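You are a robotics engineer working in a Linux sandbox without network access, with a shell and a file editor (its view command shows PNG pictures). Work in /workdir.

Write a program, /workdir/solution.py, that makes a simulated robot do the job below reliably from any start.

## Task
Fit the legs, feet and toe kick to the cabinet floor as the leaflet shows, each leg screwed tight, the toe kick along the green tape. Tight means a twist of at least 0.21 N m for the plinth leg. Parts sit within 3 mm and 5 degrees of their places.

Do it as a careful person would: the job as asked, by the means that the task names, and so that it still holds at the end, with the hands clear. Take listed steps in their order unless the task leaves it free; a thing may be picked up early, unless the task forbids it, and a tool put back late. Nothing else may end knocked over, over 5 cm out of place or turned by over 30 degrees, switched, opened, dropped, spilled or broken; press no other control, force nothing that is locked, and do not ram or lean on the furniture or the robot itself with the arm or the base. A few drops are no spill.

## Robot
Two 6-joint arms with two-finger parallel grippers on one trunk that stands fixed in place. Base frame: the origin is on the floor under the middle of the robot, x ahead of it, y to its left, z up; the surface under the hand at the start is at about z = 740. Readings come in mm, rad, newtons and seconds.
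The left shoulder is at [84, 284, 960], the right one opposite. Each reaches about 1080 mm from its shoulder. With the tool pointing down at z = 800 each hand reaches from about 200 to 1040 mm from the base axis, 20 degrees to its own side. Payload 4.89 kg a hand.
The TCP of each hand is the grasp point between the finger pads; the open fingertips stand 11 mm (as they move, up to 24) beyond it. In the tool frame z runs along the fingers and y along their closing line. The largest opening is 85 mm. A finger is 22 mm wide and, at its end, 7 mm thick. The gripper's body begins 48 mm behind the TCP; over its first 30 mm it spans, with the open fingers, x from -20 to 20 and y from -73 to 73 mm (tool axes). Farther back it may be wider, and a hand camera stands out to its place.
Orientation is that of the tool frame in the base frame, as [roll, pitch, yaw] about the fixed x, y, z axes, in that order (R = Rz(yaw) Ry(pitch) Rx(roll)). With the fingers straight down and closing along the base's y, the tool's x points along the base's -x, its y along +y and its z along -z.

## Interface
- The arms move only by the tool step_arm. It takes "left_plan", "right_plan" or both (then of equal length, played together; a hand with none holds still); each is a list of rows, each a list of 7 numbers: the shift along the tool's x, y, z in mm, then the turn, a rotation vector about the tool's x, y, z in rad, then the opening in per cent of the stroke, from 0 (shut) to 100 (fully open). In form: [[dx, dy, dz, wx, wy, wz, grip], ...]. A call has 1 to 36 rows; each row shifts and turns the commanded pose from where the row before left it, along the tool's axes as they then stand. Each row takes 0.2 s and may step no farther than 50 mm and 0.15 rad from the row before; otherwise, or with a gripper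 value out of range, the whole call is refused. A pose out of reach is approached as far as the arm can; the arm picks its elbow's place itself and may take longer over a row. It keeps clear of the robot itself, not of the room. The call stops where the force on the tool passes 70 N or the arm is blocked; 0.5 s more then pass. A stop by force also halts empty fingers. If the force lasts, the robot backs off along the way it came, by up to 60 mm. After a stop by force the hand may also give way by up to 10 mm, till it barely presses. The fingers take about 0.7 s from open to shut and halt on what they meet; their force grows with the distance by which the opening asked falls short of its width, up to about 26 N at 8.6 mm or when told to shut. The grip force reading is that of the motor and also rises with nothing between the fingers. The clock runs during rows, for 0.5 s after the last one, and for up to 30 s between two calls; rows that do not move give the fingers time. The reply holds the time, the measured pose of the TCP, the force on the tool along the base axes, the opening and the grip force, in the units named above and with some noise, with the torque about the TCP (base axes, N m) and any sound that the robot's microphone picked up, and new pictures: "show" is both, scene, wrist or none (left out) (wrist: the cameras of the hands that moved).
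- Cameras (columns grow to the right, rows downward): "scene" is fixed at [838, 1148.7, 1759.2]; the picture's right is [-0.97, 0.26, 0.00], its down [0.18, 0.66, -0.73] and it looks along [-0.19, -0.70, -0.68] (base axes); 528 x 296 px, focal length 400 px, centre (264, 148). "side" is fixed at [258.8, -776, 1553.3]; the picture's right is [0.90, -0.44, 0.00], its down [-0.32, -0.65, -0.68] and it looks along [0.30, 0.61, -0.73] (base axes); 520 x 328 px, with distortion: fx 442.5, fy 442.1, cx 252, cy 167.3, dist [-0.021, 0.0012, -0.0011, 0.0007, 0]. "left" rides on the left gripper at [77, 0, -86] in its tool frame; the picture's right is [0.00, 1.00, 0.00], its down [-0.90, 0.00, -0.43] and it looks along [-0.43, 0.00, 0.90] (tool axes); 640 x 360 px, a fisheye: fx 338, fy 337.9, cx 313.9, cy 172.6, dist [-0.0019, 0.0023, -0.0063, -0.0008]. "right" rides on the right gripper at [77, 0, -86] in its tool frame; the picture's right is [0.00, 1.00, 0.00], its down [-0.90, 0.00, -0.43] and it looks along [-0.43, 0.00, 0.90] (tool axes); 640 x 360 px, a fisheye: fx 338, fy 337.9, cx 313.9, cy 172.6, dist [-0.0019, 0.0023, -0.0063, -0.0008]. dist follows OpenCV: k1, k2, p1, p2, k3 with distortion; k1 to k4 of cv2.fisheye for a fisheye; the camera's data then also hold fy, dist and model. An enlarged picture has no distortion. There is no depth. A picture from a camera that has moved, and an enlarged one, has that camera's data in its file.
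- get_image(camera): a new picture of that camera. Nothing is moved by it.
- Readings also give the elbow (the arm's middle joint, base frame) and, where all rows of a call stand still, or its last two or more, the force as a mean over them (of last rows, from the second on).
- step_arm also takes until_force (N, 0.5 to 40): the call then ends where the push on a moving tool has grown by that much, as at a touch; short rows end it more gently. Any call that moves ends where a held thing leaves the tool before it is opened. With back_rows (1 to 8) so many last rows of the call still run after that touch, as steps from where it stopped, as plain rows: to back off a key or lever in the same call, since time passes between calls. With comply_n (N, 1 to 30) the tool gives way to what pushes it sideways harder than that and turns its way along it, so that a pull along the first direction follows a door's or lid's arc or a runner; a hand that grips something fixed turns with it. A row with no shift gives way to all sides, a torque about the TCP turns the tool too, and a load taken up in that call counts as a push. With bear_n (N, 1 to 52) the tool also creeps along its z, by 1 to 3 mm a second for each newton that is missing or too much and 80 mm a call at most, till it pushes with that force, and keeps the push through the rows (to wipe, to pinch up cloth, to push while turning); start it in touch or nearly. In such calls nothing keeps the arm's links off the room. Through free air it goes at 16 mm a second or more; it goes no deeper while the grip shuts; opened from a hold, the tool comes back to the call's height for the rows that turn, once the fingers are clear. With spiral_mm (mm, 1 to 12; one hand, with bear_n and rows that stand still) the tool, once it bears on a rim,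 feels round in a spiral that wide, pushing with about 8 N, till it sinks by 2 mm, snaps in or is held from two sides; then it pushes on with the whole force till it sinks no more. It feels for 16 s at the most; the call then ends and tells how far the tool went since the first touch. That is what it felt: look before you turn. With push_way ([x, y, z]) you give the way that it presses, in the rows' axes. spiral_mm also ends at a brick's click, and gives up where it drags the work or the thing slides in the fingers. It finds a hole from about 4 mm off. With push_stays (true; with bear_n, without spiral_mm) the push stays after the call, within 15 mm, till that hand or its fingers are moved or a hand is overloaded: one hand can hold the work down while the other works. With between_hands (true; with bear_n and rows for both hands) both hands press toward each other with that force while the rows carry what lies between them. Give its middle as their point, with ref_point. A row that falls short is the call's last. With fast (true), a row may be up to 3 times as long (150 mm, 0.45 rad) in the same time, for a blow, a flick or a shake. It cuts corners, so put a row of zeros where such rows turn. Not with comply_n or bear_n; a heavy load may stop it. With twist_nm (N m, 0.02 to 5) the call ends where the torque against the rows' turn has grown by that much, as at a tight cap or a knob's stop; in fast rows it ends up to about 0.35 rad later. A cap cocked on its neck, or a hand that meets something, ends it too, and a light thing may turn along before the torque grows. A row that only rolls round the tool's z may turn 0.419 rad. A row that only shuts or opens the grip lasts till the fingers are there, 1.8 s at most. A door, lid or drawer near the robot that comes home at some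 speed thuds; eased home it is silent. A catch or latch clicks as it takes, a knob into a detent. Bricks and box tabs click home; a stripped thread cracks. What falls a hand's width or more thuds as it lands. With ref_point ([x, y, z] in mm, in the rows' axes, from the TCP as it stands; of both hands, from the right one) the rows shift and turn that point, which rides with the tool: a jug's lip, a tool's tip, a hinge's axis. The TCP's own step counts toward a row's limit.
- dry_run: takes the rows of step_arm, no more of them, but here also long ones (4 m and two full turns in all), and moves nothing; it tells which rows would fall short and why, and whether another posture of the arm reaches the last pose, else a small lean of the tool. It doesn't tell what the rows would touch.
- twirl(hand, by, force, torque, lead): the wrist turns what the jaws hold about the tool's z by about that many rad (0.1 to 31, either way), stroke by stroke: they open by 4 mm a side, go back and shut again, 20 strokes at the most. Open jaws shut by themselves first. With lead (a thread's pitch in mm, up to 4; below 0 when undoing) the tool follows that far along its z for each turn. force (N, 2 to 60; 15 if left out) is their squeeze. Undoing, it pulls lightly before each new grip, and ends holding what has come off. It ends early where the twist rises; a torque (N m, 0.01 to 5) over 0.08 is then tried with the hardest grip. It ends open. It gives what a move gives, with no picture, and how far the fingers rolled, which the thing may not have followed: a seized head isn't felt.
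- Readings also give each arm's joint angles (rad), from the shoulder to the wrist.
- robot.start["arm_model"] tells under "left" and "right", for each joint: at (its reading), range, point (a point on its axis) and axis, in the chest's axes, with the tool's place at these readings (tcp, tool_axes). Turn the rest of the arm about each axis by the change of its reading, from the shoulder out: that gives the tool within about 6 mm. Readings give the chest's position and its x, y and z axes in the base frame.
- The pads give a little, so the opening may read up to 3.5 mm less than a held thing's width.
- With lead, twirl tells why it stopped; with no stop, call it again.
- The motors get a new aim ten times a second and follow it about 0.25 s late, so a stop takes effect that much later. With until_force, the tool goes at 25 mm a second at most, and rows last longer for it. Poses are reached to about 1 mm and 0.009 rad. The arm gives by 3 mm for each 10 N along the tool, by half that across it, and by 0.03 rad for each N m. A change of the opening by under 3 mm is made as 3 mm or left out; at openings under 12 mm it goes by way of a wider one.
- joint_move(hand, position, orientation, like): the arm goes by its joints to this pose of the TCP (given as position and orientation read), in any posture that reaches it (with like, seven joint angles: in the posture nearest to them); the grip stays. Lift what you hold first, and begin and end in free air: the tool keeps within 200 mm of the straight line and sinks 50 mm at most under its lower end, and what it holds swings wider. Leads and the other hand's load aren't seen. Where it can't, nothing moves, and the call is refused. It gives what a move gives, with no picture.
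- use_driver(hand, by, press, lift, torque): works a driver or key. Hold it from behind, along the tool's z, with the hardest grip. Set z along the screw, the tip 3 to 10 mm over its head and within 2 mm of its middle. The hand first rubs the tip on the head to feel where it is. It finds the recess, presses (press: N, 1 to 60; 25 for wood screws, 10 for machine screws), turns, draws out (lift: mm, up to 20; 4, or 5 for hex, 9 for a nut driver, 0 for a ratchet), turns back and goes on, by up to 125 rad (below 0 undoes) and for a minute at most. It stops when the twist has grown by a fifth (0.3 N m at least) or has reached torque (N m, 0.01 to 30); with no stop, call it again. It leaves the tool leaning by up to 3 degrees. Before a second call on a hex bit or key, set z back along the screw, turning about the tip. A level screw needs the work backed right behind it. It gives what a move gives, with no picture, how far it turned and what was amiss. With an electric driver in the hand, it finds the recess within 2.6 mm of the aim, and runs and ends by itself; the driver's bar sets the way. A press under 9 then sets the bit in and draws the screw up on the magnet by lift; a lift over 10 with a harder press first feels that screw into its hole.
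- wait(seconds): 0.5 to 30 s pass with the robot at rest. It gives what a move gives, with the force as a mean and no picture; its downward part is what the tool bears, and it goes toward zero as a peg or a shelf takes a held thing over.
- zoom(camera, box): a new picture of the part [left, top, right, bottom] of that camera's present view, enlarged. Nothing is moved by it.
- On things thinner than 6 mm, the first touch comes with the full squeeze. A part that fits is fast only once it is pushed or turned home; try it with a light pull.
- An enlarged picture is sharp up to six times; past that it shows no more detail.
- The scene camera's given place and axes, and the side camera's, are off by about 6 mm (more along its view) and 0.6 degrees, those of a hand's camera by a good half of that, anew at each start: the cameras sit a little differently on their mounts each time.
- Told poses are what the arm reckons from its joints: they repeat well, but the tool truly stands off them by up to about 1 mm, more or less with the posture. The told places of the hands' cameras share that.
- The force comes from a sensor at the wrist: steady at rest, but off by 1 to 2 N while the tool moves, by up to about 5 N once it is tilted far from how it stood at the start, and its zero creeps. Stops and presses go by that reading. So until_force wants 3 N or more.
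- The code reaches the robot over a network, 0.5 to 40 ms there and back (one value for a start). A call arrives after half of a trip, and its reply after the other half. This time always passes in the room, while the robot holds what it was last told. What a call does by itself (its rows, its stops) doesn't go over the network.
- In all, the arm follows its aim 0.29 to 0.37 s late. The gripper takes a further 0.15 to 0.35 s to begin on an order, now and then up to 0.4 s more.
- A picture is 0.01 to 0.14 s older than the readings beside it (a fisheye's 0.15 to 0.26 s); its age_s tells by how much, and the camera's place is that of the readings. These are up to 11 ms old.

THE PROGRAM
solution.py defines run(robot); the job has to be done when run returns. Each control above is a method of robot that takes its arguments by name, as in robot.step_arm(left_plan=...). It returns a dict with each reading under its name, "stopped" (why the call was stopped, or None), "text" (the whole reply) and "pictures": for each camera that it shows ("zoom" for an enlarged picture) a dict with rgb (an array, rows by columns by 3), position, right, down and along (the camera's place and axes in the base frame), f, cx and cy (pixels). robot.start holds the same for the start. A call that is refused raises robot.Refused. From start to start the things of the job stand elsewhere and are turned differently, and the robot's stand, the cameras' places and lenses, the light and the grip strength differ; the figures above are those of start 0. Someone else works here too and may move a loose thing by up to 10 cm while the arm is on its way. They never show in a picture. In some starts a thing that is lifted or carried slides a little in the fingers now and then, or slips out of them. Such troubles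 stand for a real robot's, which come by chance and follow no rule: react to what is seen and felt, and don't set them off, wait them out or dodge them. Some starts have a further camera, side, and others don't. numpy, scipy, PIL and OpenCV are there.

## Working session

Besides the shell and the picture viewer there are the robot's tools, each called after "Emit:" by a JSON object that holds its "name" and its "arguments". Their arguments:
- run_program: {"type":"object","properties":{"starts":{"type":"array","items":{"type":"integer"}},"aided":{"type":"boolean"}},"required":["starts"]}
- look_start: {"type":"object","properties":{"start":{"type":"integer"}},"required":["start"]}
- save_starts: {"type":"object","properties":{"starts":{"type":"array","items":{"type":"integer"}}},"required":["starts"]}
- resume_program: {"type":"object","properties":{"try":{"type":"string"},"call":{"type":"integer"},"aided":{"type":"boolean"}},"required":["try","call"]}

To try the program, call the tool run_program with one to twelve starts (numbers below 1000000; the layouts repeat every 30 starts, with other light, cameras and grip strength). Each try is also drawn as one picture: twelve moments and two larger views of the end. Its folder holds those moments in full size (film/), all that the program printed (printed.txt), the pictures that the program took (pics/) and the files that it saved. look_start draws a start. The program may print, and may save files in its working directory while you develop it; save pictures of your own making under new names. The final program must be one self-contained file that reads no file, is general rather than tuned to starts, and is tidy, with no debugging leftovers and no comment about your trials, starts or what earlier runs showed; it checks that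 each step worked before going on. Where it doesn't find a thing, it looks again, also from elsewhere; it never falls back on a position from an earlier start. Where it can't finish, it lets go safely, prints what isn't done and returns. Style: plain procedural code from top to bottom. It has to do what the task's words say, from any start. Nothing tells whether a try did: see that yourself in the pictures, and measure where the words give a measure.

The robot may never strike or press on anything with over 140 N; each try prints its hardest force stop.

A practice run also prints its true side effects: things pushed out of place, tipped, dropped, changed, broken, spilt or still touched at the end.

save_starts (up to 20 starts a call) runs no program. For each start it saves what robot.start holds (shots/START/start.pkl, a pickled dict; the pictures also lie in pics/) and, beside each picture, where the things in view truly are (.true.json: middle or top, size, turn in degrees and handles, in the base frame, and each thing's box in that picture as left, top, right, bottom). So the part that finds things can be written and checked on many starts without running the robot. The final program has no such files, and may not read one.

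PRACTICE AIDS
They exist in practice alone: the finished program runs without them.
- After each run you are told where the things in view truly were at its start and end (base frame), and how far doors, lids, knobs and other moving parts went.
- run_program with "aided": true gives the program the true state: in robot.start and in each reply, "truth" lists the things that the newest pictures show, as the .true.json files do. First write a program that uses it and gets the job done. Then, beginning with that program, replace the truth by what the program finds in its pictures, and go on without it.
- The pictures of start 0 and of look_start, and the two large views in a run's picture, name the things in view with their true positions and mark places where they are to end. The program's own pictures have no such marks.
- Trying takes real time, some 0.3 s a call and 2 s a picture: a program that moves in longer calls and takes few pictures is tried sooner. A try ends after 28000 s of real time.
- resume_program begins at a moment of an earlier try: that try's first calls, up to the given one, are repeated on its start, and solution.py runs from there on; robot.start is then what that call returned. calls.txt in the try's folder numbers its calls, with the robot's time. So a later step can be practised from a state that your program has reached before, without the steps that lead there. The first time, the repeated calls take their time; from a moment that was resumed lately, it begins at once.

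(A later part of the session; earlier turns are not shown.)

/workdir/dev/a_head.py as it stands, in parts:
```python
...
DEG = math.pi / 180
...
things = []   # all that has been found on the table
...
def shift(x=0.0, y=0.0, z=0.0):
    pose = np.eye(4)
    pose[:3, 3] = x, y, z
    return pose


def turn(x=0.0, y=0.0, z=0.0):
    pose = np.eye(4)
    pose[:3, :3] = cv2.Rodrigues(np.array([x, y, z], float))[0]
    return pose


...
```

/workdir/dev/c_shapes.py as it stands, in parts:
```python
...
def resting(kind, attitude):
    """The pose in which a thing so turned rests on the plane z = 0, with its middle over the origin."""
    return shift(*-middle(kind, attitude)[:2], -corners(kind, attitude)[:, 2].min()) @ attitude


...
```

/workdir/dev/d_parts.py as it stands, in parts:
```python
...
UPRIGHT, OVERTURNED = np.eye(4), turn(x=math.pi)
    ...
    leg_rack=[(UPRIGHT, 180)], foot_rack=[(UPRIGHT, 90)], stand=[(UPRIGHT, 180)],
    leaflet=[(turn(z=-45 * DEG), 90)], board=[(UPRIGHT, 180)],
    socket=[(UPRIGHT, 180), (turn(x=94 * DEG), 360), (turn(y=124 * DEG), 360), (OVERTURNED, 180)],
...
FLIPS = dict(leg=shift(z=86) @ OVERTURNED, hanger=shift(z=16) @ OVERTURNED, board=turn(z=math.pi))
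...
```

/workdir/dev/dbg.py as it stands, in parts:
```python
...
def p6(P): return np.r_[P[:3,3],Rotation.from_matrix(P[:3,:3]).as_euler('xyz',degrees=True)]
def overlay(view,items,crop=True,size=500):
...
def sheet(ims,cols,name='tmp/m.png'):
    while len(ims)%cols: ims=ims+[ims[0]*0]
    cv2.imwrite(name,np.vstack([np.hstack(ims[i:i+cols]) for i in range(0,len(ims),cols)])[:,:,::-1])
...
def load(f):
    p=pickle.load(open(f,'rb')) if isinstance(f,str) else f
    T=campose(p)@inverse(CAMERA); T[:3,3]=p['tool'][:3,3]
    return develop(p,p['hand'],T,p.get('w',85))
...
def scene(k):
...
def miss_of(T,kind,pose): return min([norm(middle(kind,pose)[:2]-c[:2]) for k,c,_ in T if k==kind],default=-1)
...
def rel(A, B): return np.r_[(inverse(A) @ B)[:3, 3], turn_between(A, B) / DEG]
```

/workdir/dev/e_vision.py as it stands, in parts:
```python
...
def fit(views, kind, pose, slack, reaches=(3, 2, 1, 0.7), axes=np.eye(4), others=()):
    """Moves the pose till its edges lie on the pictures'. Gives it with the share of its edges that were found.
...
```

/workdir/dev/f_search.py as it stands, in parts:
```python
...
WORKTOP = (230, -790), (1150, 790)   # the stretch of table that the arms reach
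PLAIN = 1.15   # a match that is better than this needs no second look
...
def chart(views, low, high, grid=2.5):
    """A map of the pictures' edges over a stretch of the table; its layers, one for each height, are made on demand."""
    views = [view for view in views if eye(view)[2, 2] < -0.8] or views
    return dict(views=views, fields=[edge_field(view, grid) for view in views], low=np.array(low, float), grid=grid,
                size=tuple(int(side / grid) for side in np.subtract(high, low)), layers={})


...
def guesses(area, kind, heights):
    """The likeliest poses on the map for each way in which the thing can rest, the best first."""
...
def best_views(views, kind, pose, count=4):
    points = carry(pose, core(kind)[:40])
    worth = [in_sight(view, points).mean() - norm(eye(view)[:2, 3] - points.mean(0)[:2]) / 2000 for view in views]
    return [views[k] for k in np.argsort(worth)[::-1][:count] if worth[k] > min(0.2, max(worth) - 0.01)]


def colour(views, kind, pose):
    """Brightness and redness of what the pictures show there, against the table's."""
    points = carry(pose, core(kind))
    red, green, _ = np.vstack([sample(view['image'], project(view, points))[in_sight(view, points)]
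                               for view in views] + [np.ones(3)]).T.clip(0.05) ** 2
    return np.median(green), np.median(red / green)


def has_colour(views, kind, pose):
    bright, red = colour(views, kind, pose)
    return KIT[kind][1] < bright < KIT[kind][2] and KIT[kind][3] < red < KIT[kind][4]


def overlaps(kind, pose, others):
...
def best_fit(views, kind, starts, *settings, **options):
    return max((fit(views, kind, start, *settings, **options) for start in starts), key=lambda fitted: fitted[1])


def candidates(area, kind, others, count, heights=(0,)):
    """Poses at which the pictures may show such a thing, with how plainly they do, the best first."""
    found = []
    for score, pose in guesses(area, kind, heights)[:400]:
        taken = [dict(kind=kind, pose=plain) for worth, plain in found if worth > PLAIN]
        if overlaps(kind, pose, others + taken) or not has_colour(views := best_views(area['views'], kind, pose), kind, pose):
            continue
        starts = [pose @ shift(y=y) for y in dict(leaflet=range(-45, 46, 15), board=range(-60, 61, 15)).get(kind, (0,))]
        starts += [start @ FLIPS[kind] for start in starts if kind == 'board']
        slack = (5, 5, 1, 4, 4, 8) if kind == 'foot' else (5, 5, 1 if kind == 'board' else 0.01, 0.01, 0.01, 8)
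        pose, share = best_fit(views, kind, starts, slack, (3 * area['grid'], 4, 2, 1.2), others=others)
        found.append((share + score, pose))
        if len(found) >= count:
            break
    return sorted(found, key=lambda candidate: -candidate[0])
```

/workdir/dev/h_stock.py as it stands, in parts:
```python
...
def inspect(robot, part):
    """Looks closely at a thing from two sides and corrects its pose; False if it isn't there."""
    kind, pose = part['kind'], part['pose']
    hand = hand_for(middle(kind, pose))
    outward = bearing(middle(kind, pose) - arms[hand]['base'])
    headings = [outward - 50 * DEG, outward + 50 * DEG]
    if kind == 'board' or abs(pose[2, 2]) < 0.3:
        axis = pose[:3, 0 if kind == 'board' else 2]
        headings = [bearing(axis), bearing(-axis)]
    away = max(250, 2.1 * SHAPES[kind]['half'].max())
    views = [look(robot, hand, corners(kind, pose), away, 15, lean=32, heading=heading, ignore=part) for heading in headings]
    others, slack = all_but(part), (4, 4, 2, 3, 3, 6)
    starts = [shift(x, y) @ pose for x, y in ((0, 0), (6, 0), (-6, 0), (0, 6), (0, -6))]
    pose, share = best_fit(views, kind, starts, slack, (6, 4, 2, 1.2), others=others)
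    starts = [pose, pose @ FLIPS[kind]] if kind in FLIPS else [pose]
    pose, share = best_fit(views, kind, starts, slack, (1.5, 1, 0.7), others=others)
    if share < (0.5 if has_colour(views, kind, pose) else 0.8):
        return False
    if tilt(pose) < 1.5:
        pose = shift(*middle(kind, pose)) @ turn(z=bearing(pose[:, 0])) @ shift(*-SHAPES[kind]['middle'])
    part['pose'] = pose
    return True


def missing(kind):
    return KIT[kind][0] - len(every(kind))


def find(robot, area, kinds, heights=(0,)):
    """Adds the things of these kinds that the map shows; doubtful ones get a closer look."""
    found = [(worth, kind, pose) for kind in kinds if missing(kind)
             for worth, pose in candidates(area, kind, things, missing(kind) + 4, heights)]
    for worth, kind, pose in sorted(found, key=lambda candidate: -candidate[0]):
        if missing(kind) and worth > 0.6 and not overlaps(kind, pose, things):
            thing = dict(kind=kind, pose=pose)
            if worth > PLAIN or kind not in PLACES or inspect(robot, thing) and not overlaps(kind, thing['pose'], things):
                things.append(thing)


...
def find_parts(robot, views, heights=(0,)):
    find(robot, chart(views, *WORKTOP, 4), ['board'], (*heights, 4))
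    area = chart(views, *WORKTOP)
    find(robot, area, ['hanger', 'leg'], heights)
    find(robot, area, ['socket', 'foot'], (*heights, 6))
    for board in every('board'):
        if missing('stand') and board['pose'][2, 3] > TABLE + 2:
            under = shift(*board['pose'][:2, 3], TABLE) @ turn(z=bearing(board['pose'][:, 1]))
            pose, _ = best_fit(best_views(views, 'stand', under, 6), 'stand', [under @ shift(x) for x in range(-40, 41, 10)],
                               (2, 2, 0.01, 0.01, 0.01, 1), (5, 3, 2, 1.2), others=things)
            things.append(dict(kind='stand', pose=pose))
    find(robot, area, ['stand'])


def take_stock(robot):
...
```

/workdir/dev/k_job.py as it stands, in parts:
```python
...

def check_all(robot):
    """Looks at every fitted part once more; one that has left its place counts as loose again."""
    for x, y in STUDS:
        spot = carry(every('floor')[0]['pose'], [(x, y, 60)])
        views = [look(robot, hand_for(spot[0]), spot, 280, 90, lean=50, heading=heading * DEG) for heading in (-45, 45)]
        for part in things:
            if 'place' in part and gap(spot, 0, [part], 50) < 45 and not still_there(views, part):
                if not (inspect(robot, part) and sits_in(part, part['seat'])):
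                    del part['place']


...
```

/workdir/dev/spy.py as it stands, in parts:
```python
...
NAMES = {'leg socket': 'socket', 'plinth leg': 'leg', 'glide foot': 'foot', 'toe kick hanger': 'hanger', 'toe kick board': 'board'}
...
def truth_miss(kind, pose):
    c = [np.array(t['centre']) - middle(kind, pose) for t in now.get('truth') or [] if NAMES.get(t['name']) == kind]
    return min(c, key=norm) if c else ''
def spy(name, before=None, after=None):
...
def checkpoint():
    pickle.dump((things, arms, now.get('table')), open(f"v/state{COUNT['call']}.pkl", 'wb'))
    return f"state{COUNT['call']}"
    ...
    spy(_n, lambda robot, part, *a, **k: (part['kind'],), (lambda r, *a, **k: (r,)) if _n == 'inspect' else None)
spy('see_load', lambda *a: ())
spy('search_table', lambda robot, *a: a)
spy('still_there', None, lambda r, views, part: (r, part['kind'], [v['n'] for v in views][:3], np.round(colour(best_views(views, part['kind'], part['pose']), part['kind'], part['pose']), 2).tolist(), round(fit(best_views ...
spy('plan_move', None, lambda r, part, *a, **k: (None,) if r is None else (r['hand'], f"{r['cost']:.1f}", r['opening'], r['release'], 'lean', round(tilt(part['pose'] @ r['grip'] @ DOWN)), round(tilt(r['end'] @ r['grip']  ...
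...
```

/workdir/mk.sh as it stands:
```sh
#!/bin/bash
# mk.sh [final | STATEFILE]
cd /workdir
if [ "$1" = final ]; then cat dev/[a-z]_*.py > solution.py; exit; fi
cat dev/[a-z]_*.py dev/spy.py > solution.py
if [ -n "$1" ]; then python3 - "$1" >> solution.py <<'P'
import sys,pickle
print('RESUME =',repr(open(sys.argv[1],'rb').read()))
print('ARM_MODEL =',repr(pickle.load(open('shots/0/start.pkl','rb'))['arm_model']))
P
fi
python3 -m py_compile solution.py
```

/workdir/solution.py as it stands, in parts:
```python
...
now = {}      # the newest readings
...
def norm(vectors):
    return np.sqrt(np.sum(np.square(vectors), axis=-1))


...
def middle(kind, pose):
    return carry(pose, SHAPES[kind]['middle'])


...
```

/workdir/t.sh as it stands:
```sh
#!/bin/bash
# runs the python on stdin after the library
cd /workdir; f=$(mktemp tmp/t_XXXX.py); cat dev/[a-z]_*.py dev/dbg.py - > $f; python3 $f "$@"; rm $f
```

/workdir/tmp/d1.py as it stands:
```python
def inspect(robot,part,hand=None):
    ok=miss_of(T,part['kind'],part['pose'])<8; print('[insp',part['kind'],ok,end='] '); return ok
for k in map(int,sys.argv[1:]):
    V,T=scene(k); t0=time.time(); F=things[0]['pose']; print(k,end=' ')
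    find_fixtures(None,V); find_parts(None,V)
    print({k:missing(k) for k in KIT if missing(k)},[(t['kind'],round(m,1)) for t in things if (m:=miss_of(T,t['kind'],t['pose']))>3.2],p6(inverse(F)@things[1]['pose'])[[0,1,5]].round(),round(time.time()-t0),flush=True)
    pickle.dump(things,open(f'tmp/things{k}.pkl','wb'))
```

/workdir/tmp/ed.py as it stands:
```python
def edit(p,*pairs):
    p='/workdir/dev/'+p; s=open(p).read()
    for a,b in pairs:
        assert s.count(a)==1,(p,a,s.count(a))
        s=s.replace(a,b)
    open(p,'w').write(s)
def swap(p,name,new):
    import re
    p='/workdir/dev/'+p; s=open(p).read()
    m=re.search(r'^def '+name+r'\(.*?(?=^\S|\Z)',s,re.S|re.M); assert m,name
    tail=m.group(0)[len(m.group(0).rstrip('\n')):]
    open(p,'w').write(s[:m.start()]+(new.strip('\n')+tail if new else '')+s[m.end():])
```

View /workdir/tmp/m.png

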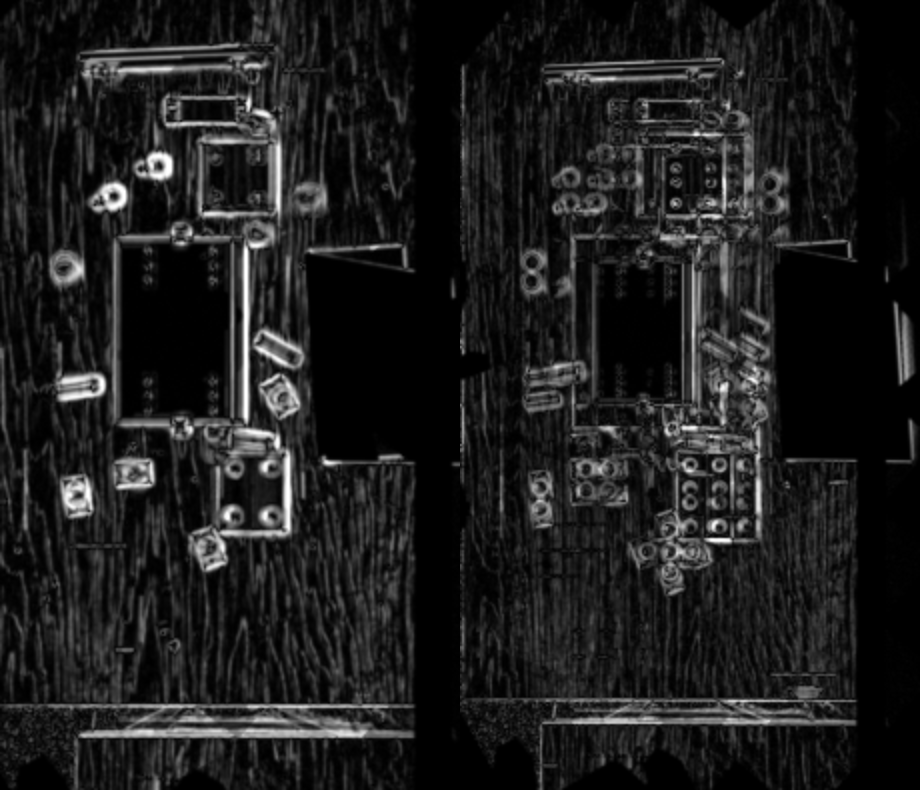

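```bash
cd /workdir && export OMP_NUM_THREADS=1; PYTHONPATH=tmp python3 - <<'E'
from ed import *
swap('f_search.py','candidates','''def candidates(area, kind, count, heights):
    """Poses at which the pictures may show such a thing, with how plainly they do."""
    found = []
    slack = (5, 5, 1, 4, 4, 8) if kind == 'foot' else (5, 5, 1 if kind == 'board' else 0.01, 0.01, 0.01, 8)
    spreads = dict(leaflet=[[shift(y=y) for y in range(-45, 46, 15)]],
                   board=[[shift(x) @ turn(z=yaw * DEG) for x in range(-18, 19, 9) for yaw in (-1.5, 1.5)],
                          [shift(y=y) @ flip for y in range(-60, 61, 15) for flip in (UPRIGHT, FLIPS['board'])]])
    for score, pose in guesses(area, kind, heights)[:600]:
        if overlaps(kind, pose, things + [dict(kind=kind, pose=plain) for worth, plain in found if worth > PLAIN]):
            continue
        views = best_views(area['views'], kind, pose)
        if kind == 'board' or has_colour(views, kind, pose):
            for spread in spreads.get(kind, [[UPRIGHT]]):
                pose, share = best_fit(views, kind, pose @ spread, slack, (3 * area['grid'], 4, 2, 1.2), others=things)
            found.append(((share + score) * has_colour(views, kind, pose), pose))
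            if len(found) >= count:
                break
    return found''')
edit('h_stock.py',("candidates(area, kind, things, missing(kind) + 4, heights)","candidates(area, kind, missing(kind) + 4, heights)"),
("""    find(robot, area, ['stand'])
""","""    find(robot, area, ['stand'])
    find(robot, area, ['hanger', 'leg', 'socket', 'foot'], (*heights, 6))
"""))
E
(./t.sh 9 16 21 < tmp/d1.py & ./t.sh 27 28 14 < tmp/d1.py; wait)
```

```text
27 [insp board False] [insp board False] [insp leg True] [insp leg True] {'board': 1} [] [254.  52.   0.] 59
9 [insp leg True] [insp leg True] {'board': 1} [] [263.  50.  -4.] 59
16 [insp board True] [insp leg True] [insp leg True] {} [] [264.  11.  -1.] 49
28 [insp board True] [insp leg True] [insp leg True] [insp leg True] [insp socket True] {} [] [239.  17.   6.] 65
14 [insp board True] [insp leg True] [insp leg True] [insp leg True] {} [] [275.  -2.   0.] 52
21 [insp leg True] [insp leg True] [insp leg True] {'board': 1} [] [255.  -9.   1.] 69
```

```bash
cd /workdir && export OMP_NUM_THREADS=1; cat > tmp/d2.py <<'E'
ims=[]
for k in map(int,sys.argv[1:]):
    V,T=scene(k); things[:]=[t for t in pickle.load(open(f'tmp/things{k}.pkl','rb')) if t['kind'] in ('floor','leaflet','wall','leg_rack','foot_rack')]
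    c,yaw=[(c,t['yaw']) for n,c,t in T if n=='board'][0]
    P=shift(c[0],c[1],c[2]-50)@turn(z=(yaw+90)*DEG)@resting('board',UPRIGHT); vs=best_views(V,'board',P)
    Q,sh=fit(vs,'board',P,(5,5,1,.01,.01,8),(2,1.2),others=things)
    Q2,sh2=fit(vs,'board',P,(5,5,1,.01,.01,8),(12,4,2,1.2),others=things)
    print(k,'true',p6(Q).round(),round(sh,2),np.round(colour(vs,'board',Q),2),'coarse',rel(Q,Q2).round(),round(sh2,2))
    area=chart(V,*WORKTOP,4)
    for w,P in candidates(area,'board',4,(0,4)):
        vs=best_views(V,'board',P); print('  ',round(w,2),rel(Q,P).round(),round(fit(vs,'board',P,(1,)*6,(1.2,),others=things)[1],2),np.round(colour(vs,'board',P),2))
    ims+=[overlay(v,[('board',Q)],size=300) for v in best_views(V,'board',Q)[:3]]
sheet(ims,3)
E
./t.sh 9 27 21 < tmp/d2.py
```

```text
9 true [ 573. -661.  740.   -0.   -0.  -92.] 0.92 [0.95 0.97] coarse [-0. -0.  0. -0. -0.  0.] 0.91
   0.0 [-463.  133.    4.   -0.    0.  -88.] 0.37 [0.81 1.07]
   0.0 [-460.  112.   -1.   -0.    0.  -88.] 0.35 [0.81 0.97]
   0.0 [-452.  134.    4.   -0.    0.  -88.] 0.37 [0.81 1.08]
   0.0 [-1312.    84.     4.     0.     0.     2.] 0.55 [0.37 1.11]
27 true [ 689. -631.  740.    0.   -0. -112.] 0.91 [1.07 0.96] coarse [-0.  0.  0.  0. -0.  0.] 0.91
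   0.0 [-845.  -98.    4.    0.    0.  113.] 0.29 [0.87 1.06]
   0.0 [-591.  -84.    1.   -0.    0.  -69.] 0.42 [0.81 1.07]
   0.73 [-845.  -97.    0.    0.    0.  113.] 0.31 [0.87 1.06]
   0.0 [-503.  -51.    4.   -0.    0.  -69.] 0.39 [0.81 1.07]
21 true [ 670. -525.  740.   -0.    0.  -81.] 0.88 [0.96 0.98] coarse [-0. -0.  0. -0. -0. -0.] 0.89
   0.0 [-539.  240.    5.    0.    0.  -98.] 0.3 [0.8  1.07]
   0.0 [-510.  236.    5.    0.    0.  -99.] 0.31 [0.8  1.07]
   0.0 [-460.  229.    1.    0.    0.  -98.] 0.37 [0.81 1.08]
   0.0 [-530.  239.    6.    0.    0.  -99.] 0.33 [0.81 1.07]
```

View /workdir/tmp/m.png

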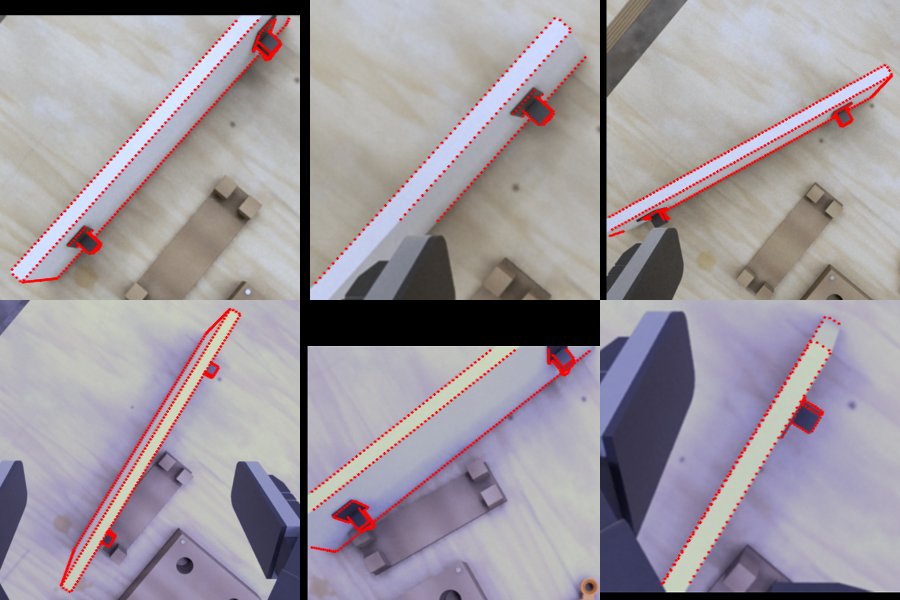

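```bash
cd /workdir && export OMP_NUM_THREADS=1; PYTHONPATH=tmp python3 - <<'E'
from ed import *
edit('d_parts.py',("board=[(UPRIGHT, 180)]","board=[(UPRIGHT, 360)]"))
edit('f_search.py',("if kind == 'board' or has_colour","if has_colour"),("((share + score) * has_colour(views, kind, pose), pose)","(share + score, pose)"),
("for x in range(-18, 19, 9) for yaw in (-1.5, 1.5)]","for x in (-12, 0, 12) for yaw in (-1.5, 1.5)]"))
E
cat > tmp/d3.py <<'E'
for k in map(int,sys.argv[1:]):
    V,T=scene(k); things[:]=[t for t in pickle.load(open(f'tmp/things{k}.pkl','rb')) if t['kind'] in ('floor','leaflet','wall','leg_rack','foot_rack')]
    t0=time.time(); print(k,[(round(float(w),2),round(miss_of(T,'board',P))) for w,P in candidates(chart(V,*WORKTOP,4),'board',5,(0,4))],round(time.time()-t0),flush=True)
E
(./t.sh 9 16 21 0 4 5 11 < tmp/d3.py & ./t.sh 27 28 14 20 22 24 10 < tmp/d3.py; wait)
```

```text
27 [(1.19, 0), (0.74, 839), (0.73, 839), (0.71, 859), (0.68, 858)] 14
9 [(1.17, 1), (0.51, 316), (0.48, 304), (0.48, 819), (0.46, 305)] 23
28 [(1.16, 1), (0.45, 699), (0.45, 636), (0.45, 852), (0.52, 660)] 21
16 [(1.2, 1), (0.45, 204), (0.46, 217), (0.42, 938), (0.43, 891)] 19
21 [(1.09, 1), (1.08, 1), (1.07, 1), (0.55, 883), (0.57, 777)] 16
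14 [(1.16, 1), (0.52, 341), (0.5, 306), (0.53, 335), (0.48, 193)] 25
20 [(1.12, 1), (1.12, 1), (1.08, 1), (1.07, 1), (1.07, 1)] 14
0 [(1.16, 1), (0.53, 228), (0.44, 722), (0.51, 222), (0.52, 238)] 27
22 [(1.15, 0), (0.51, 272), (0.49, 267), (0.37, 718), (0.41, 733)] 28
4 [(1.14, 1), (1.11, 1), (1.1, 1), (0.48, 730), (0.45, 736)] 21
24 [(1.08, 1), (1.05, 1), (0.62, 753), (0.63, 754), (1.05, 1)] 16
5 [(1.11, 1), (1.1, 1), (0.59, 946), (0.6, 859), (0.58, 890)] 13
10 [(1.1, 0), (1.09, 0), (1.07, 0), (0.45, 711)] 16
11 [(1.12, 0), (1.09, 0), (1.05, 0), (0.51, 274), (0.48, 725)] 20
```

```bash
cd /workdir && python3 - <<'E'
p='dev/spy.py'; s=open(p).read()
if 'check_all' not in s:
    s=s.replace("""    c = [np.array(t['centre']) - middle(kind, pose) for t in now.get('truth') or [] if NAMES.get(t['name']) == kind]
    return min(c, key=norm) if c else ''""","""    c = [np.r_[np.array(t['centre']) - middle(kind, pose), t['tilt']] for t in now.get('truth') or [] if NAMES.get(t['name']) == kind]
    return min(c, key=lambda v: norm(v[:3])) if c else ''""")
    s=s.replace("spy('see_load', lambda *a: ())","spy('see_load', lambda *a: ())\nspy('check_all', lambda *a: (checkpoint(),))\nspy('empty_hands', lambda *a: (checkpoint(),))")
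    open(p,'w').write(s)
E
./mk.sh && wc -l solution.py && df -h /workdir | tail -1 && du -sh runs
```

```text
1443 solution.py
/dev/vda        252G  3.9G   78G   5% /
2.4G	runs
```

Emit:
{"name": "run_program", "arguments": {"starts": [120,121,122,123,124,125], "aided": true}}

```text
start 120: the program ran to its end; ended at 1844 s after 597 calls; force stops 0; side effects: none; picture: runs/019_start120/film.png
truly, at the start (base frame, mm): leg socket middle [548.0, 372.0, 753.0], turned -118.0 degrees; glide foot middle [735.0, 74.0, 757.0], turned -63.0 degrees; leg socket middle [488.0, 499.0, 753.0], turned 143.0 degrees; glide foot middle [885.0, -194.0, 757.0], turned 4.0 degrees; leg socket middle [628.0, 573.0, 753.0], turned -53.0 degrees; glide foot middle [734.0, -73.0, 757.0], turned 101.0 degrees; leg socket middle [353.0, 324.0, 753.0], turned 154.0 degrees; glide foot middle [688.0, -484.0, 757.0], turned -102.0 degrees; toe kick hanger middle [453.0, -200.0, 748.0], turned 113.0 degrees; toe kick hanger middle [547.0, -271.0, 748.0], turned -79.0 degrees; toe kick board middle [640.0, -361.0, 794.0], turned 180.0 degrees; plinth leg middle [379.0, 62.0, 756.0], turned -78.0 degrees; plinth leg middle [634.0, 339.0, 756.0], turned 72.0 degrees; plinth leg middle [533.0, 292.0, 756.0], turned 155.0 degrees; plinth leg middle [772.0, 245.0, 756.0], turned 64.0 degrees
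truly, at the end (base frame, mm): leg socket middle [652.0, -55.0, 771.0], turned -90.0 degrees; glide foot middle [652.0, -55.0, 846.0], turned -2.0 degrees; leg socket middle [652.0, 195.0, 771.0], turned 90.0 degrees; glide foot middle [652.0, 195.0, 846.0], turned 104.0 degrees; leg socket middle [529.0, -55.0, 771.0], turned -90.0 degrees; glide foot middle [528.0, 195.0, 846.0], turned -42.0 degrees; leg socket middle [528.0, 195.0, 771.0], turned 90.0 degrees; glide foot middle [528.0, -55.0, 846.0], turned -82.0 degrees; toe kick hanger middle [662.0, 195.0, 793.0], turned -90.0 degrees; toe kick hanger middle [663.0, -55.0, 793.0], turned -90.0 degrees; toe kick board middle [696.0, 70.0, 808.0], turned -90.0 degrees; plinth leg middle [652.0, -55.0, 806.0], turned 29.0 degrees; plinth leg middle [652.0, 195.0, 806.0], turned 89.0 degrees; plinth leg middle [528.0, 195.0, 806.0], turned 80.0 degrees; plinth leg middle [528.0, -55.0, 806.0], turned 88.0 degrees
Trying again: stopped in row 17 (right hand): the held thing left the tool; the commanded pose is now the measured one.
Trying again: a hanger was not where it had been.
Trying again: stopped in row 17 (left hand): the held thing left the tool; the commanded pose is now the measured one.
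Trying again: a foot was not where it had been.
Trying again: a foot was not where it had been.
All parts are fitted, and the legs are tight.
real 2265 cpu 139 robot 1843.9 {'call': 597, 'view': 172, 'depth': 0, 'step_arm': 1296.5, 'zoom': 138.8, 'twirl': 628.5, 'wait': 1.6}

start 121: the program ran to its end; ended at 1361 s after 447 calls; force stops 0; side effects: none; picture: runs/019_start121/film.png
truly, at the start (base frame, mm): leg socket middle [457.0, 55.0, 753.0], turned 163.0 degrees; glide foot middle [682.0, -620.0, 757.0], turned 37.0 degrees; leg socket middle [575.0, 445.0, 753.0], turned 168.0 degrees; glide foot middle [909.0, -353.0, 757.0], turned -141.0 degrees; leg socket middle [468.0, 239.0, 753.0], turned -19.0 degrees; glide foot middle [526.0, -355.0, 757.0], turned -44.0 degrees; leg socket middle [909.0, 252.0, 753.0], turned 160.0 degrees; glide foot middle [760.0, -291.0, 758.0], turned -11.0 degrees; toe kick hanger middle [624.0, -347.0, 748.0], turned -145.0 degrees; toe kick hanger middle [819.0, -164.0, 748.0], turned 20.0 degrees; toe kick board middle [690.0, -511.0, 794.0], turned 180.0 degrees; plinth leg middle [785.0, 63.0, 756.0], turned -3.0 degrees; plinth leg middle [597.0, 278.0, 756.0], turned 22.0 degrees; plinth leg middle [791.0, 439.0, 756.0], turned -106.0 degrees; plinth leg middle [615.0, 187.0, 756.0], turned 13.0 degrees
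truly, at the end (base frame, mm): leg socket middle [578.0, 45.0, 771.0], turned 89.0 degrees; glide foot middle [682.0, -620.0, 757.0], turned 37.0 degrees; leg socket middle [702.0, 45.0, 771.0], turned 89.0 degrees; glide foot middle [909.0, -353.0, 757.0], turned -141.0 degrees; leg socket middle [578.0, -206.0, 771.0], turned -91.0 degrees; glide foot middle [526.0, -355.0, 757.0], turned -44.0 degrees; leg socket middle [702.0, -205.0, 771.0], turned 90.0 degrees; glide foot middle [760.0, -291.0, 758.0], turned -11.0 degrees; toe kick hanger middle [624.0, -347.0, 748.0], turned -145.0 degrees; toe kick hanger middle [819.0, -164.0, 748.0], turned 20.0 degrees; toe kick board middle [690.0, -511.0, 794.0], turned 180.0 degrees; plinth leg middle [547.0, 222.0, 783.0], turned 167.0 degrees; plinth leg middle [702.0, 45.0, 806.0], turned 74.0 degrees; plinth leg middle [702.0, -205.0, 806.0], turned 41.0 degrees; plinth leg middle [578.0, -205.0, 806.0], turned 85.0 degrees
Trying again: the fingers have missed the leg.
Trying again: the fingers have missed the leg.
Trying again: the fingers have missed the leg.
Trying again: the fingers have missed the leg.
Trying again: the fingers have missed the leg.
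Trying again: the fingers have missed the leg.
Trying again: the fingers have missed the leg.
Trying again: the fingers have missed the leg.
Trying again: the fingers have missed the leg.
Trying again: the fingers have missed the leg.
Giving up: the fingers have missed the leg.
Not fitted: 1 x leg, 2 x hanger, 1 x board, 4 x foot
real 1723 cpu 108 robot 1361.1 {'call': 447, 'view': 119, 'depth': 0, 'step_arm': 958.4, 'zoom': 107.9, 'twirl': 475.2}

start 122: the program ran to its end; ended at 4391 s after 1634 calls; force stops 0; side effects: none; picture: runs/019_start122/film.png
truly, at the start (base frame, mm): leg socket middle [899.0, 115.0, 753.0], turned 74.0 degrees; glide foot middle [577.0, -135.0, 757.0], turned 83.0 degrees; leg socket middle [556.0, 451.0, 753.0], turned -37.0 degrees; glide foot middle [981.0, -351.0, 757.0], turned -128.0 degrees; leg socket middle [754.0, 481.0, 753.0], turned 11.0 degrees; glide foot middle [616.0, -224.0, 757.0], turned 144.0 degrees; leg socket middle [545.0, 233.0, 753.0], turned 160.0 degrees; glide foot middle [904.0, -121.0, 757.0], turned 68.0 degrees; toe kick hanger middle [534.0, -379.0, 748.0], turned -157.0 degrees; toe kick hanger middle [736.0, -551.0, 748.0], turned -13.0 degrees; toe kick board middle [790.0, -461.0, 794.0], turned 180.0 degrees; plinth leg middle [921.0, 441.0, 756.0], turned 148.0 degrees; plinth leg middle [789.0, 349.0, 756.0], turned 167.0 degrees; plinth leg middle [986.0, 295.0, 756.0], turned 58.0 degrees; plinth leg middle [906.0, -21.0, 756.0], turned -81.0 degrees
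truly, at the end (base frame, mm): leg socket middle [802.0, -156.0, 771.0], turned 90.0 degrees; glide foot middle [577.0, -135.0, 757.0], turned 83.0 degrees; leg socket middle [678.0, -155.0, 771.0], turned -91.0 degrees; glide foot middle [981.0, -351.0, 757.0], turned -128.0 degrees; leg socket middle [678.0, 95.0, 771.0], turned 90.0 degrees; glide foot middle [616.0, -224.0, 757.0], turned 144.0 degrees; leg socket middle [802.0, 94.0, 771.0], turned 90.0 degrees; toe kick hanger middle [812.0, 95.0, 793.0], turned -90.0 degrees; toe kick hanger middle [812.0, -155.0, 793.0], turned -90.0 degrees; toe kick board middle [864.0, -30.0, 808.0], turned 90.0 degrees; plinth leg middle [678.0, 95.0, 806.0], turned 12.0 degrees; plinth leg middle [802.0, 95.0, 806.0], turned 76.0 degrees; plinth leg middle [678.0, -155.0, 806.0], turned 85.0 degrees; plinth leg middle [802.0, -155.0, 806.0], turned 90.0 degrees
Trying again: the leg has been moved.
Trying again: a leg was not where it had been.
Trying again: the board does not come to sit in its place.
Trying again: stopped in row 5 (right hand): the held thing left the tool; the commanded pose is now the measured one.
Trying again: a board was not where it had been.
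Trying again: the board does not come to sit in its place.
Trying again: stopped in row 5 (right hand): the held thing left the tool; the commanded pose is now the measured one.
Trying again: a board was not where it had been.
Trying again: the board does not come to sit in its place.
Trying again: the board cannot be made out in the fingers.
Trying again: the board does not come to sit in its place.
Trying again: the board does not come to sit in its place.
Giving up: the board does not come to sit in its place.
Not fitted: 1 x board, 4 x foot
real 4599 cpu 360 robot 4391.3 {'call': 1634, 'view': 405, 'depth': 0, 'step_arm': 3198.4, 'zoom': 310.1, 'twirl': 662.1}

start 123: the program ran to its end; ended at 1710 s after 544 calls; force stops 0; side effects: none; picture: runs/019_start123/film.png
truly, at the start (base frame, mm): leg socket middle [861.0, 176.0, 753.0], turned -5.0 degrees; glide foot middle [541.0, -86.0, 757.0], turned -140.0 degrees; leg socket middle [499.0, 367.0, 753.0], turned 87.0 degrees; glide foot middle [934.0, -281.0, 757.0], turned 88.0 degrees; leg socket middle [717.0, 310.0, 753.0], turned -85.0 degrees; glide foot middle [836.0, -23.0, 757.0], turned -20.0 degrees; leg socket middle [605.0, 506.0, 753.0], turned 33.0 degrees; glide foot middle [849.0, -150.0, 757.0], turned 149.0 degrees; toe kick hanger middle [667.0, -326.0, 748.0], turned 121.0 degrees; toe kick hanger middle [531.0, -220.0, 748.0], turned 71.0 degrees; toe kick board middle [740.0, -411.0, 794.0], turned 180.0 degrees; plinth leg middle [1053.0, 303.0, 756.0], turned -115.0 degrees; plinth leg middle [606.0, 325.0, 756.0], turned 0.0 degrees; plinth leg middle [606.0, 236.0, 756.0], turned 13.0 degrees; plinth leg middle [850.0, 88.0, 756.0], turned -26.0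 degrees
truly, at the end (base frame, mm): leg socket middle [628.0, 145.0, 771.0], turned -91.0 degrees; glide foot middle [752.0, -105.0, 846.0], turned -123.0 degrees; leg socket middle [752.0, -105.0, 771.0], turned 91.0 degrees; glide foot middle [628.0, 145.0, 846.0], turned -132.0 degrees; leg socket middle [752.0, 145.0, 771.0], turned -90.0 degrees; glide foot middle [752.0, 145.0, 846.0], turned -150.0 degrees; leg socket middle [628.0, -105.0, 771.0], turned 90.0 degrees; glide foot middle [628.0, -105.0, 846.0], turned -93.0 degrees; toe kick hanger middle [763.0, 145.0, 793.0], turned -90.0 degrees; toe kick hanger middle [763.0, -105.0, 793.0], turned -90.0 degrees; toe kick board middle [796.0, 20.0, 808.0], turned -90.0 degrees; plinth leg middle [628.0, 145.0, 806.0], turned 82.0 degrees; plinth leg middle [752.0, 145.0, 806.0], turned -98.0 degrees; plinth leg middle [628.0, -105.0, 806.0], turned 82.0 degrees; plinth leg middle [752.0, -105.0, 806.0], turned 73.0 degrees
All parts are fitted, and the legs are tight.
real 2178 cpu 128 robot 1709.8 {'call': 544, 'view': 153, 'depth': 0, 'step_arm': 1192.1, 'zoom': 140.5, 'twirl': 635.6}

start 124: the program ran to its end; ended at 1277 s after 412 calls; force stops 0; side effects: none; picture: runs/019_start124/film.png
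truly, at the start (base frame, mm): leg socket middle [544.0, 298.0, 753.0], turned -155.0 degrees; glide foot middle [660.0, -245.0, 763.0], turned -90.0 degrees; leg socket middle [568.0, 518.0, 753.0], turned 29.0 degrees; glide foot middle [828.0, -299.0, 757.0], turned -9.0 degrees; leg socket middle [900.0, 349.0, 753.0], turned -104.0 degrees; glide foot middle [556.0, -331.0, 757.0], turned 12.0 degrees; leg socket middle [382.0, 387.0, 753.0], turned -149.0 degrees; glide foot middle [776.0, -170.0, 757.0], turned -70.0 degrees; toe kick hanger middle [553.0, -238.0, 748.0], turned 126.0 degrees; toe kick hanger middle [441.0, -306.0, 748.0], turned -167.0 degrees; toe kick board middle [715.0, -473.0, 790.0], turned -165.0 degrees; plinth leg middle [357.0, 186.0, 756.0], turned 84.0 degrees; plinth leg middle [443.0, 229.0, 783.0], turned 90.0 degrees; plinth leg middle [747.0, -27.0, 756.0], turned -96.0 degrees; plinth leg middle [688.0, 493.0, 756.0], turned 110.0 degrees
truly, at the end (base frame, mm): leg socket middle [652.0, 145.0, 771.0], turned -91.0 degrees; glide foot middle [660.0, -245.0, 763.0], turned -90.0 degrees; leg socket middle [528.0, -106.0, 771.0], turned 90.0 degrees; glide foot middle [828.0, -299.0, 757.0], turned -9.0 degrees; leg socket middle [652.0, -105.0, 771.0], turned -90.0 degrees; glide foot middle [556.0, -331.0, 757.0], turned 12.0 degrees; leg socket middle [528.0, 145.0, 771.0], turned -90.0 degrees; glide foot middle [776.0, -170.0, 757.0], turned -70.0 degrees; toe kick hanger middle [553.0, -238.0, 748.0], turned 126.0 degrees; toe kick hanger middle [441.0, -306.0, 748.0], turned -167.0 degrees; toe kick board middle [715.0, -473.0, 790.0], turned -165.0 degrees; plinth leg middle [652.0, 145.0, 806.0], turned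 95.0 degrees; plinth leg middle [442.0, 228.0, 783.0], turned 89.0 degrees; plinth leg middle [528.0, -105.0, 806.0], turned 12.0 degrees; plinth leg middle [652.0, -105.0, 806.0], turned 90.0 degrees
Trying again: the fingers have missed the leg.
Trying again: the leg has been moved.
Trying again: the fingers have missed the leg.
Trying again: a leg was not where it had been.
Trying again: the fingers have missed the leg.
Trying again: the fingers have missed the leg.
Trying again: the fingers have missed the leg.
Trying again: the fingers have missed the leg.
Trying again: the fingers have missed the leg.
Trying again: the fingers have missed the leg.
Giving up: the fingers have missed the leg.
Not fitted: 1 x leg, 2 x hanger, 1 x board, 4 x foot
real 1629 cpu 119 robot 1277.1 {'call': 412, 'view': 115, 'depth': 0, 'step_arm': 872.0, 'zoom': 96.2, 'twirl': 476.2}

start 125: the program ran to its end; ended at 1919 s after 599 calls; force stops 0; side effects: none; picture: runs/019_start125/film.png
truly, at the start (base frame, mm): leg socket middle [494.0, 296.0, 753.0], turned 97.0 degrees; glide foot middle [826.0, -78.0, 757.0], turned 112.0 degrees; leg socket middle [696.0, 445.0, 753.0], turned 155.0 degrees; glide foot middle [834.0, -265.0, 757.0], turned 93.0 degrees; leg socket middle [861.0, 402.0, 753.0], turned 180.0 degrees; glide foot middle [1024.0, -347.0, 757.0], turned 130.0 degrees; leg socket middle [730.0, 166.0, 753.0], turned 75.0 degrees; glide foot middle [629.0, -406.0, 757.0], turned 131.0 degrees; toe kick hanger middle [545.0, -295.0, 748.0], turned 57.0 degrees; toe kick hanger middle [1013.0, -444.0, 748.0], turned 68.0 degrees; toe kick board middle [657.0, -567.0, 790.0], turned -19.0 degrees; plinth leg middle [632.0, 169.0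, 756.0], turned 97.0 degrees; plinth leg middle [666.0, 273.0, 756.0], turned 120.0 degrees; plinth leg middle [465.0, 151.0, 756.0], turned -127.0 degrees; plinth leg middle [947.0, 182.0, 756.0], turned -166.0 degrees
truly, at the end (base frame, mm): leg socket middle [628.0, 44.0, 771.0], turned 90.0 degrees; glide foot middle [752.0, 45.0, 846.0], turned 126.0 degrees; leg socket middle [628.0, -205.0, 771.0], turned 90.0 degrees; glide foot middle [628.0, -205.0, 846.0], turned 176.0 degrees; leg socket middle [752.0, 45.0, 771.0], turned -90.0 degrees; glide foot middle [752.0, -205.0, 846.0], turned -109.0 degrees; leg socket middle [752.0, -205.0, 771.0], turned 90.0 degrees; glide foot middle [628.0, 45.0, 846.0], turned -96.0 degrees; toe kick hanger middle [762.0, -205.0, 793.0], turned -90.0 degrees; toe kick hanger middle [763.0, 44.0, 793.0], turned -90.0 degrees; toe kick board middle [796.0, -80.0, 808.0], turned -90.0 degrees; plinth leg middle [752.0, 45.0, 806.0], turned 90.0 degrees; plinth leg middle [752.0, -205.0, 806.0], turned 80.0 degrees; plinth leg middle [628.0, -205.0, 806.0], turned 52.0 degrees; plinth leg middle [628.0, 45.0, 806.0], turned -90.0 degrees
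Trying again: stopped in row 13 (left hand): the held thing left the tool; the commanded pose is now the measured one.
Trying again: a leg was not where it had been.
All parts are fitted, and the legs are tight.
real 2418 cpu 126 robot 1919.3 {'call': 599, 'view': 167, 'depth': 0, 'step_arm': 1420.7, 'zoom': 152.2, 'twirl': 630.3}
```

```bash
cd /workdir; ls; wc -l dev/*.py; cat lg.sh mk.sh t.sh
```

```text
__pycache__
dev
lg.sh
mk.sh
pics
runs
shots
solution.py
start0
t.sh
tmp
   85 dev/a_head.py
   85 dev/b_kin.py
  132 dev/c_shapes.py
   17 dev/collect.py
   67 dev/d_parts.py
   53 dev/dbg.py
  147 dev/e_vision.py
  137 dev/f_search.py
  218 dev/g_move.py
  122 dev/h_stock.py
  114 dev/i_plan.py
  147 dev/j_hand.py
  108 dev/k_job.py
   13 dev/mont.py
   21 dev/shapefit.py
   81 dev/spy.py
   14 dev/sv.py
   54 dev/x0.py
   28 dev/xp.py
 1643 total
#!/bin/bash
# lg.sh RUN : compact log without free moves
grep -v -P "step_arm [lr] n=\d+  \[[^']*$" /workdir/runs/$1*/log.txt | sed -E 's/ +/ /g; s/\[ /[/g; s/ \]/]/g; s/step_arm //; s/=best_fit/fit/; s/the force on the tool changed by as much as was asked/FORCE/; s/; the commanded pose is now the measured one//; s/ [0-9]s$//' | cut -c1-${2:-200}
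#!/bin/bash
# mk.sh [final | STATEFILE]
cd /workdir
if [ "$1" = final ]; then cat dev/[a-z]_*.py > solution.py; exit; fi
cat dev/[a-z]_*.py dev/spy.py > solution.py
if [ -n "$1" ]; then python3 - "$1" >> solution.py <<'P'
import sys,pickle
print('RESUME =',repr(open(sys.argv[1],'rb').read()))
print('ARM_MODEL =',repr(pickle.load(open('shots/0/start.pkl','rb'))['arm_model']))
P
fi
python3 -m py_compile solution.py
#!/bin/bash
# runs the python on stdin after the library
cd /workdir; f=$(mktemp tmp/t_XXXX.py); cat dev/[a-z]_*.py dev/dbg.py - > $f; python3 $f "$@"; rm $f
```

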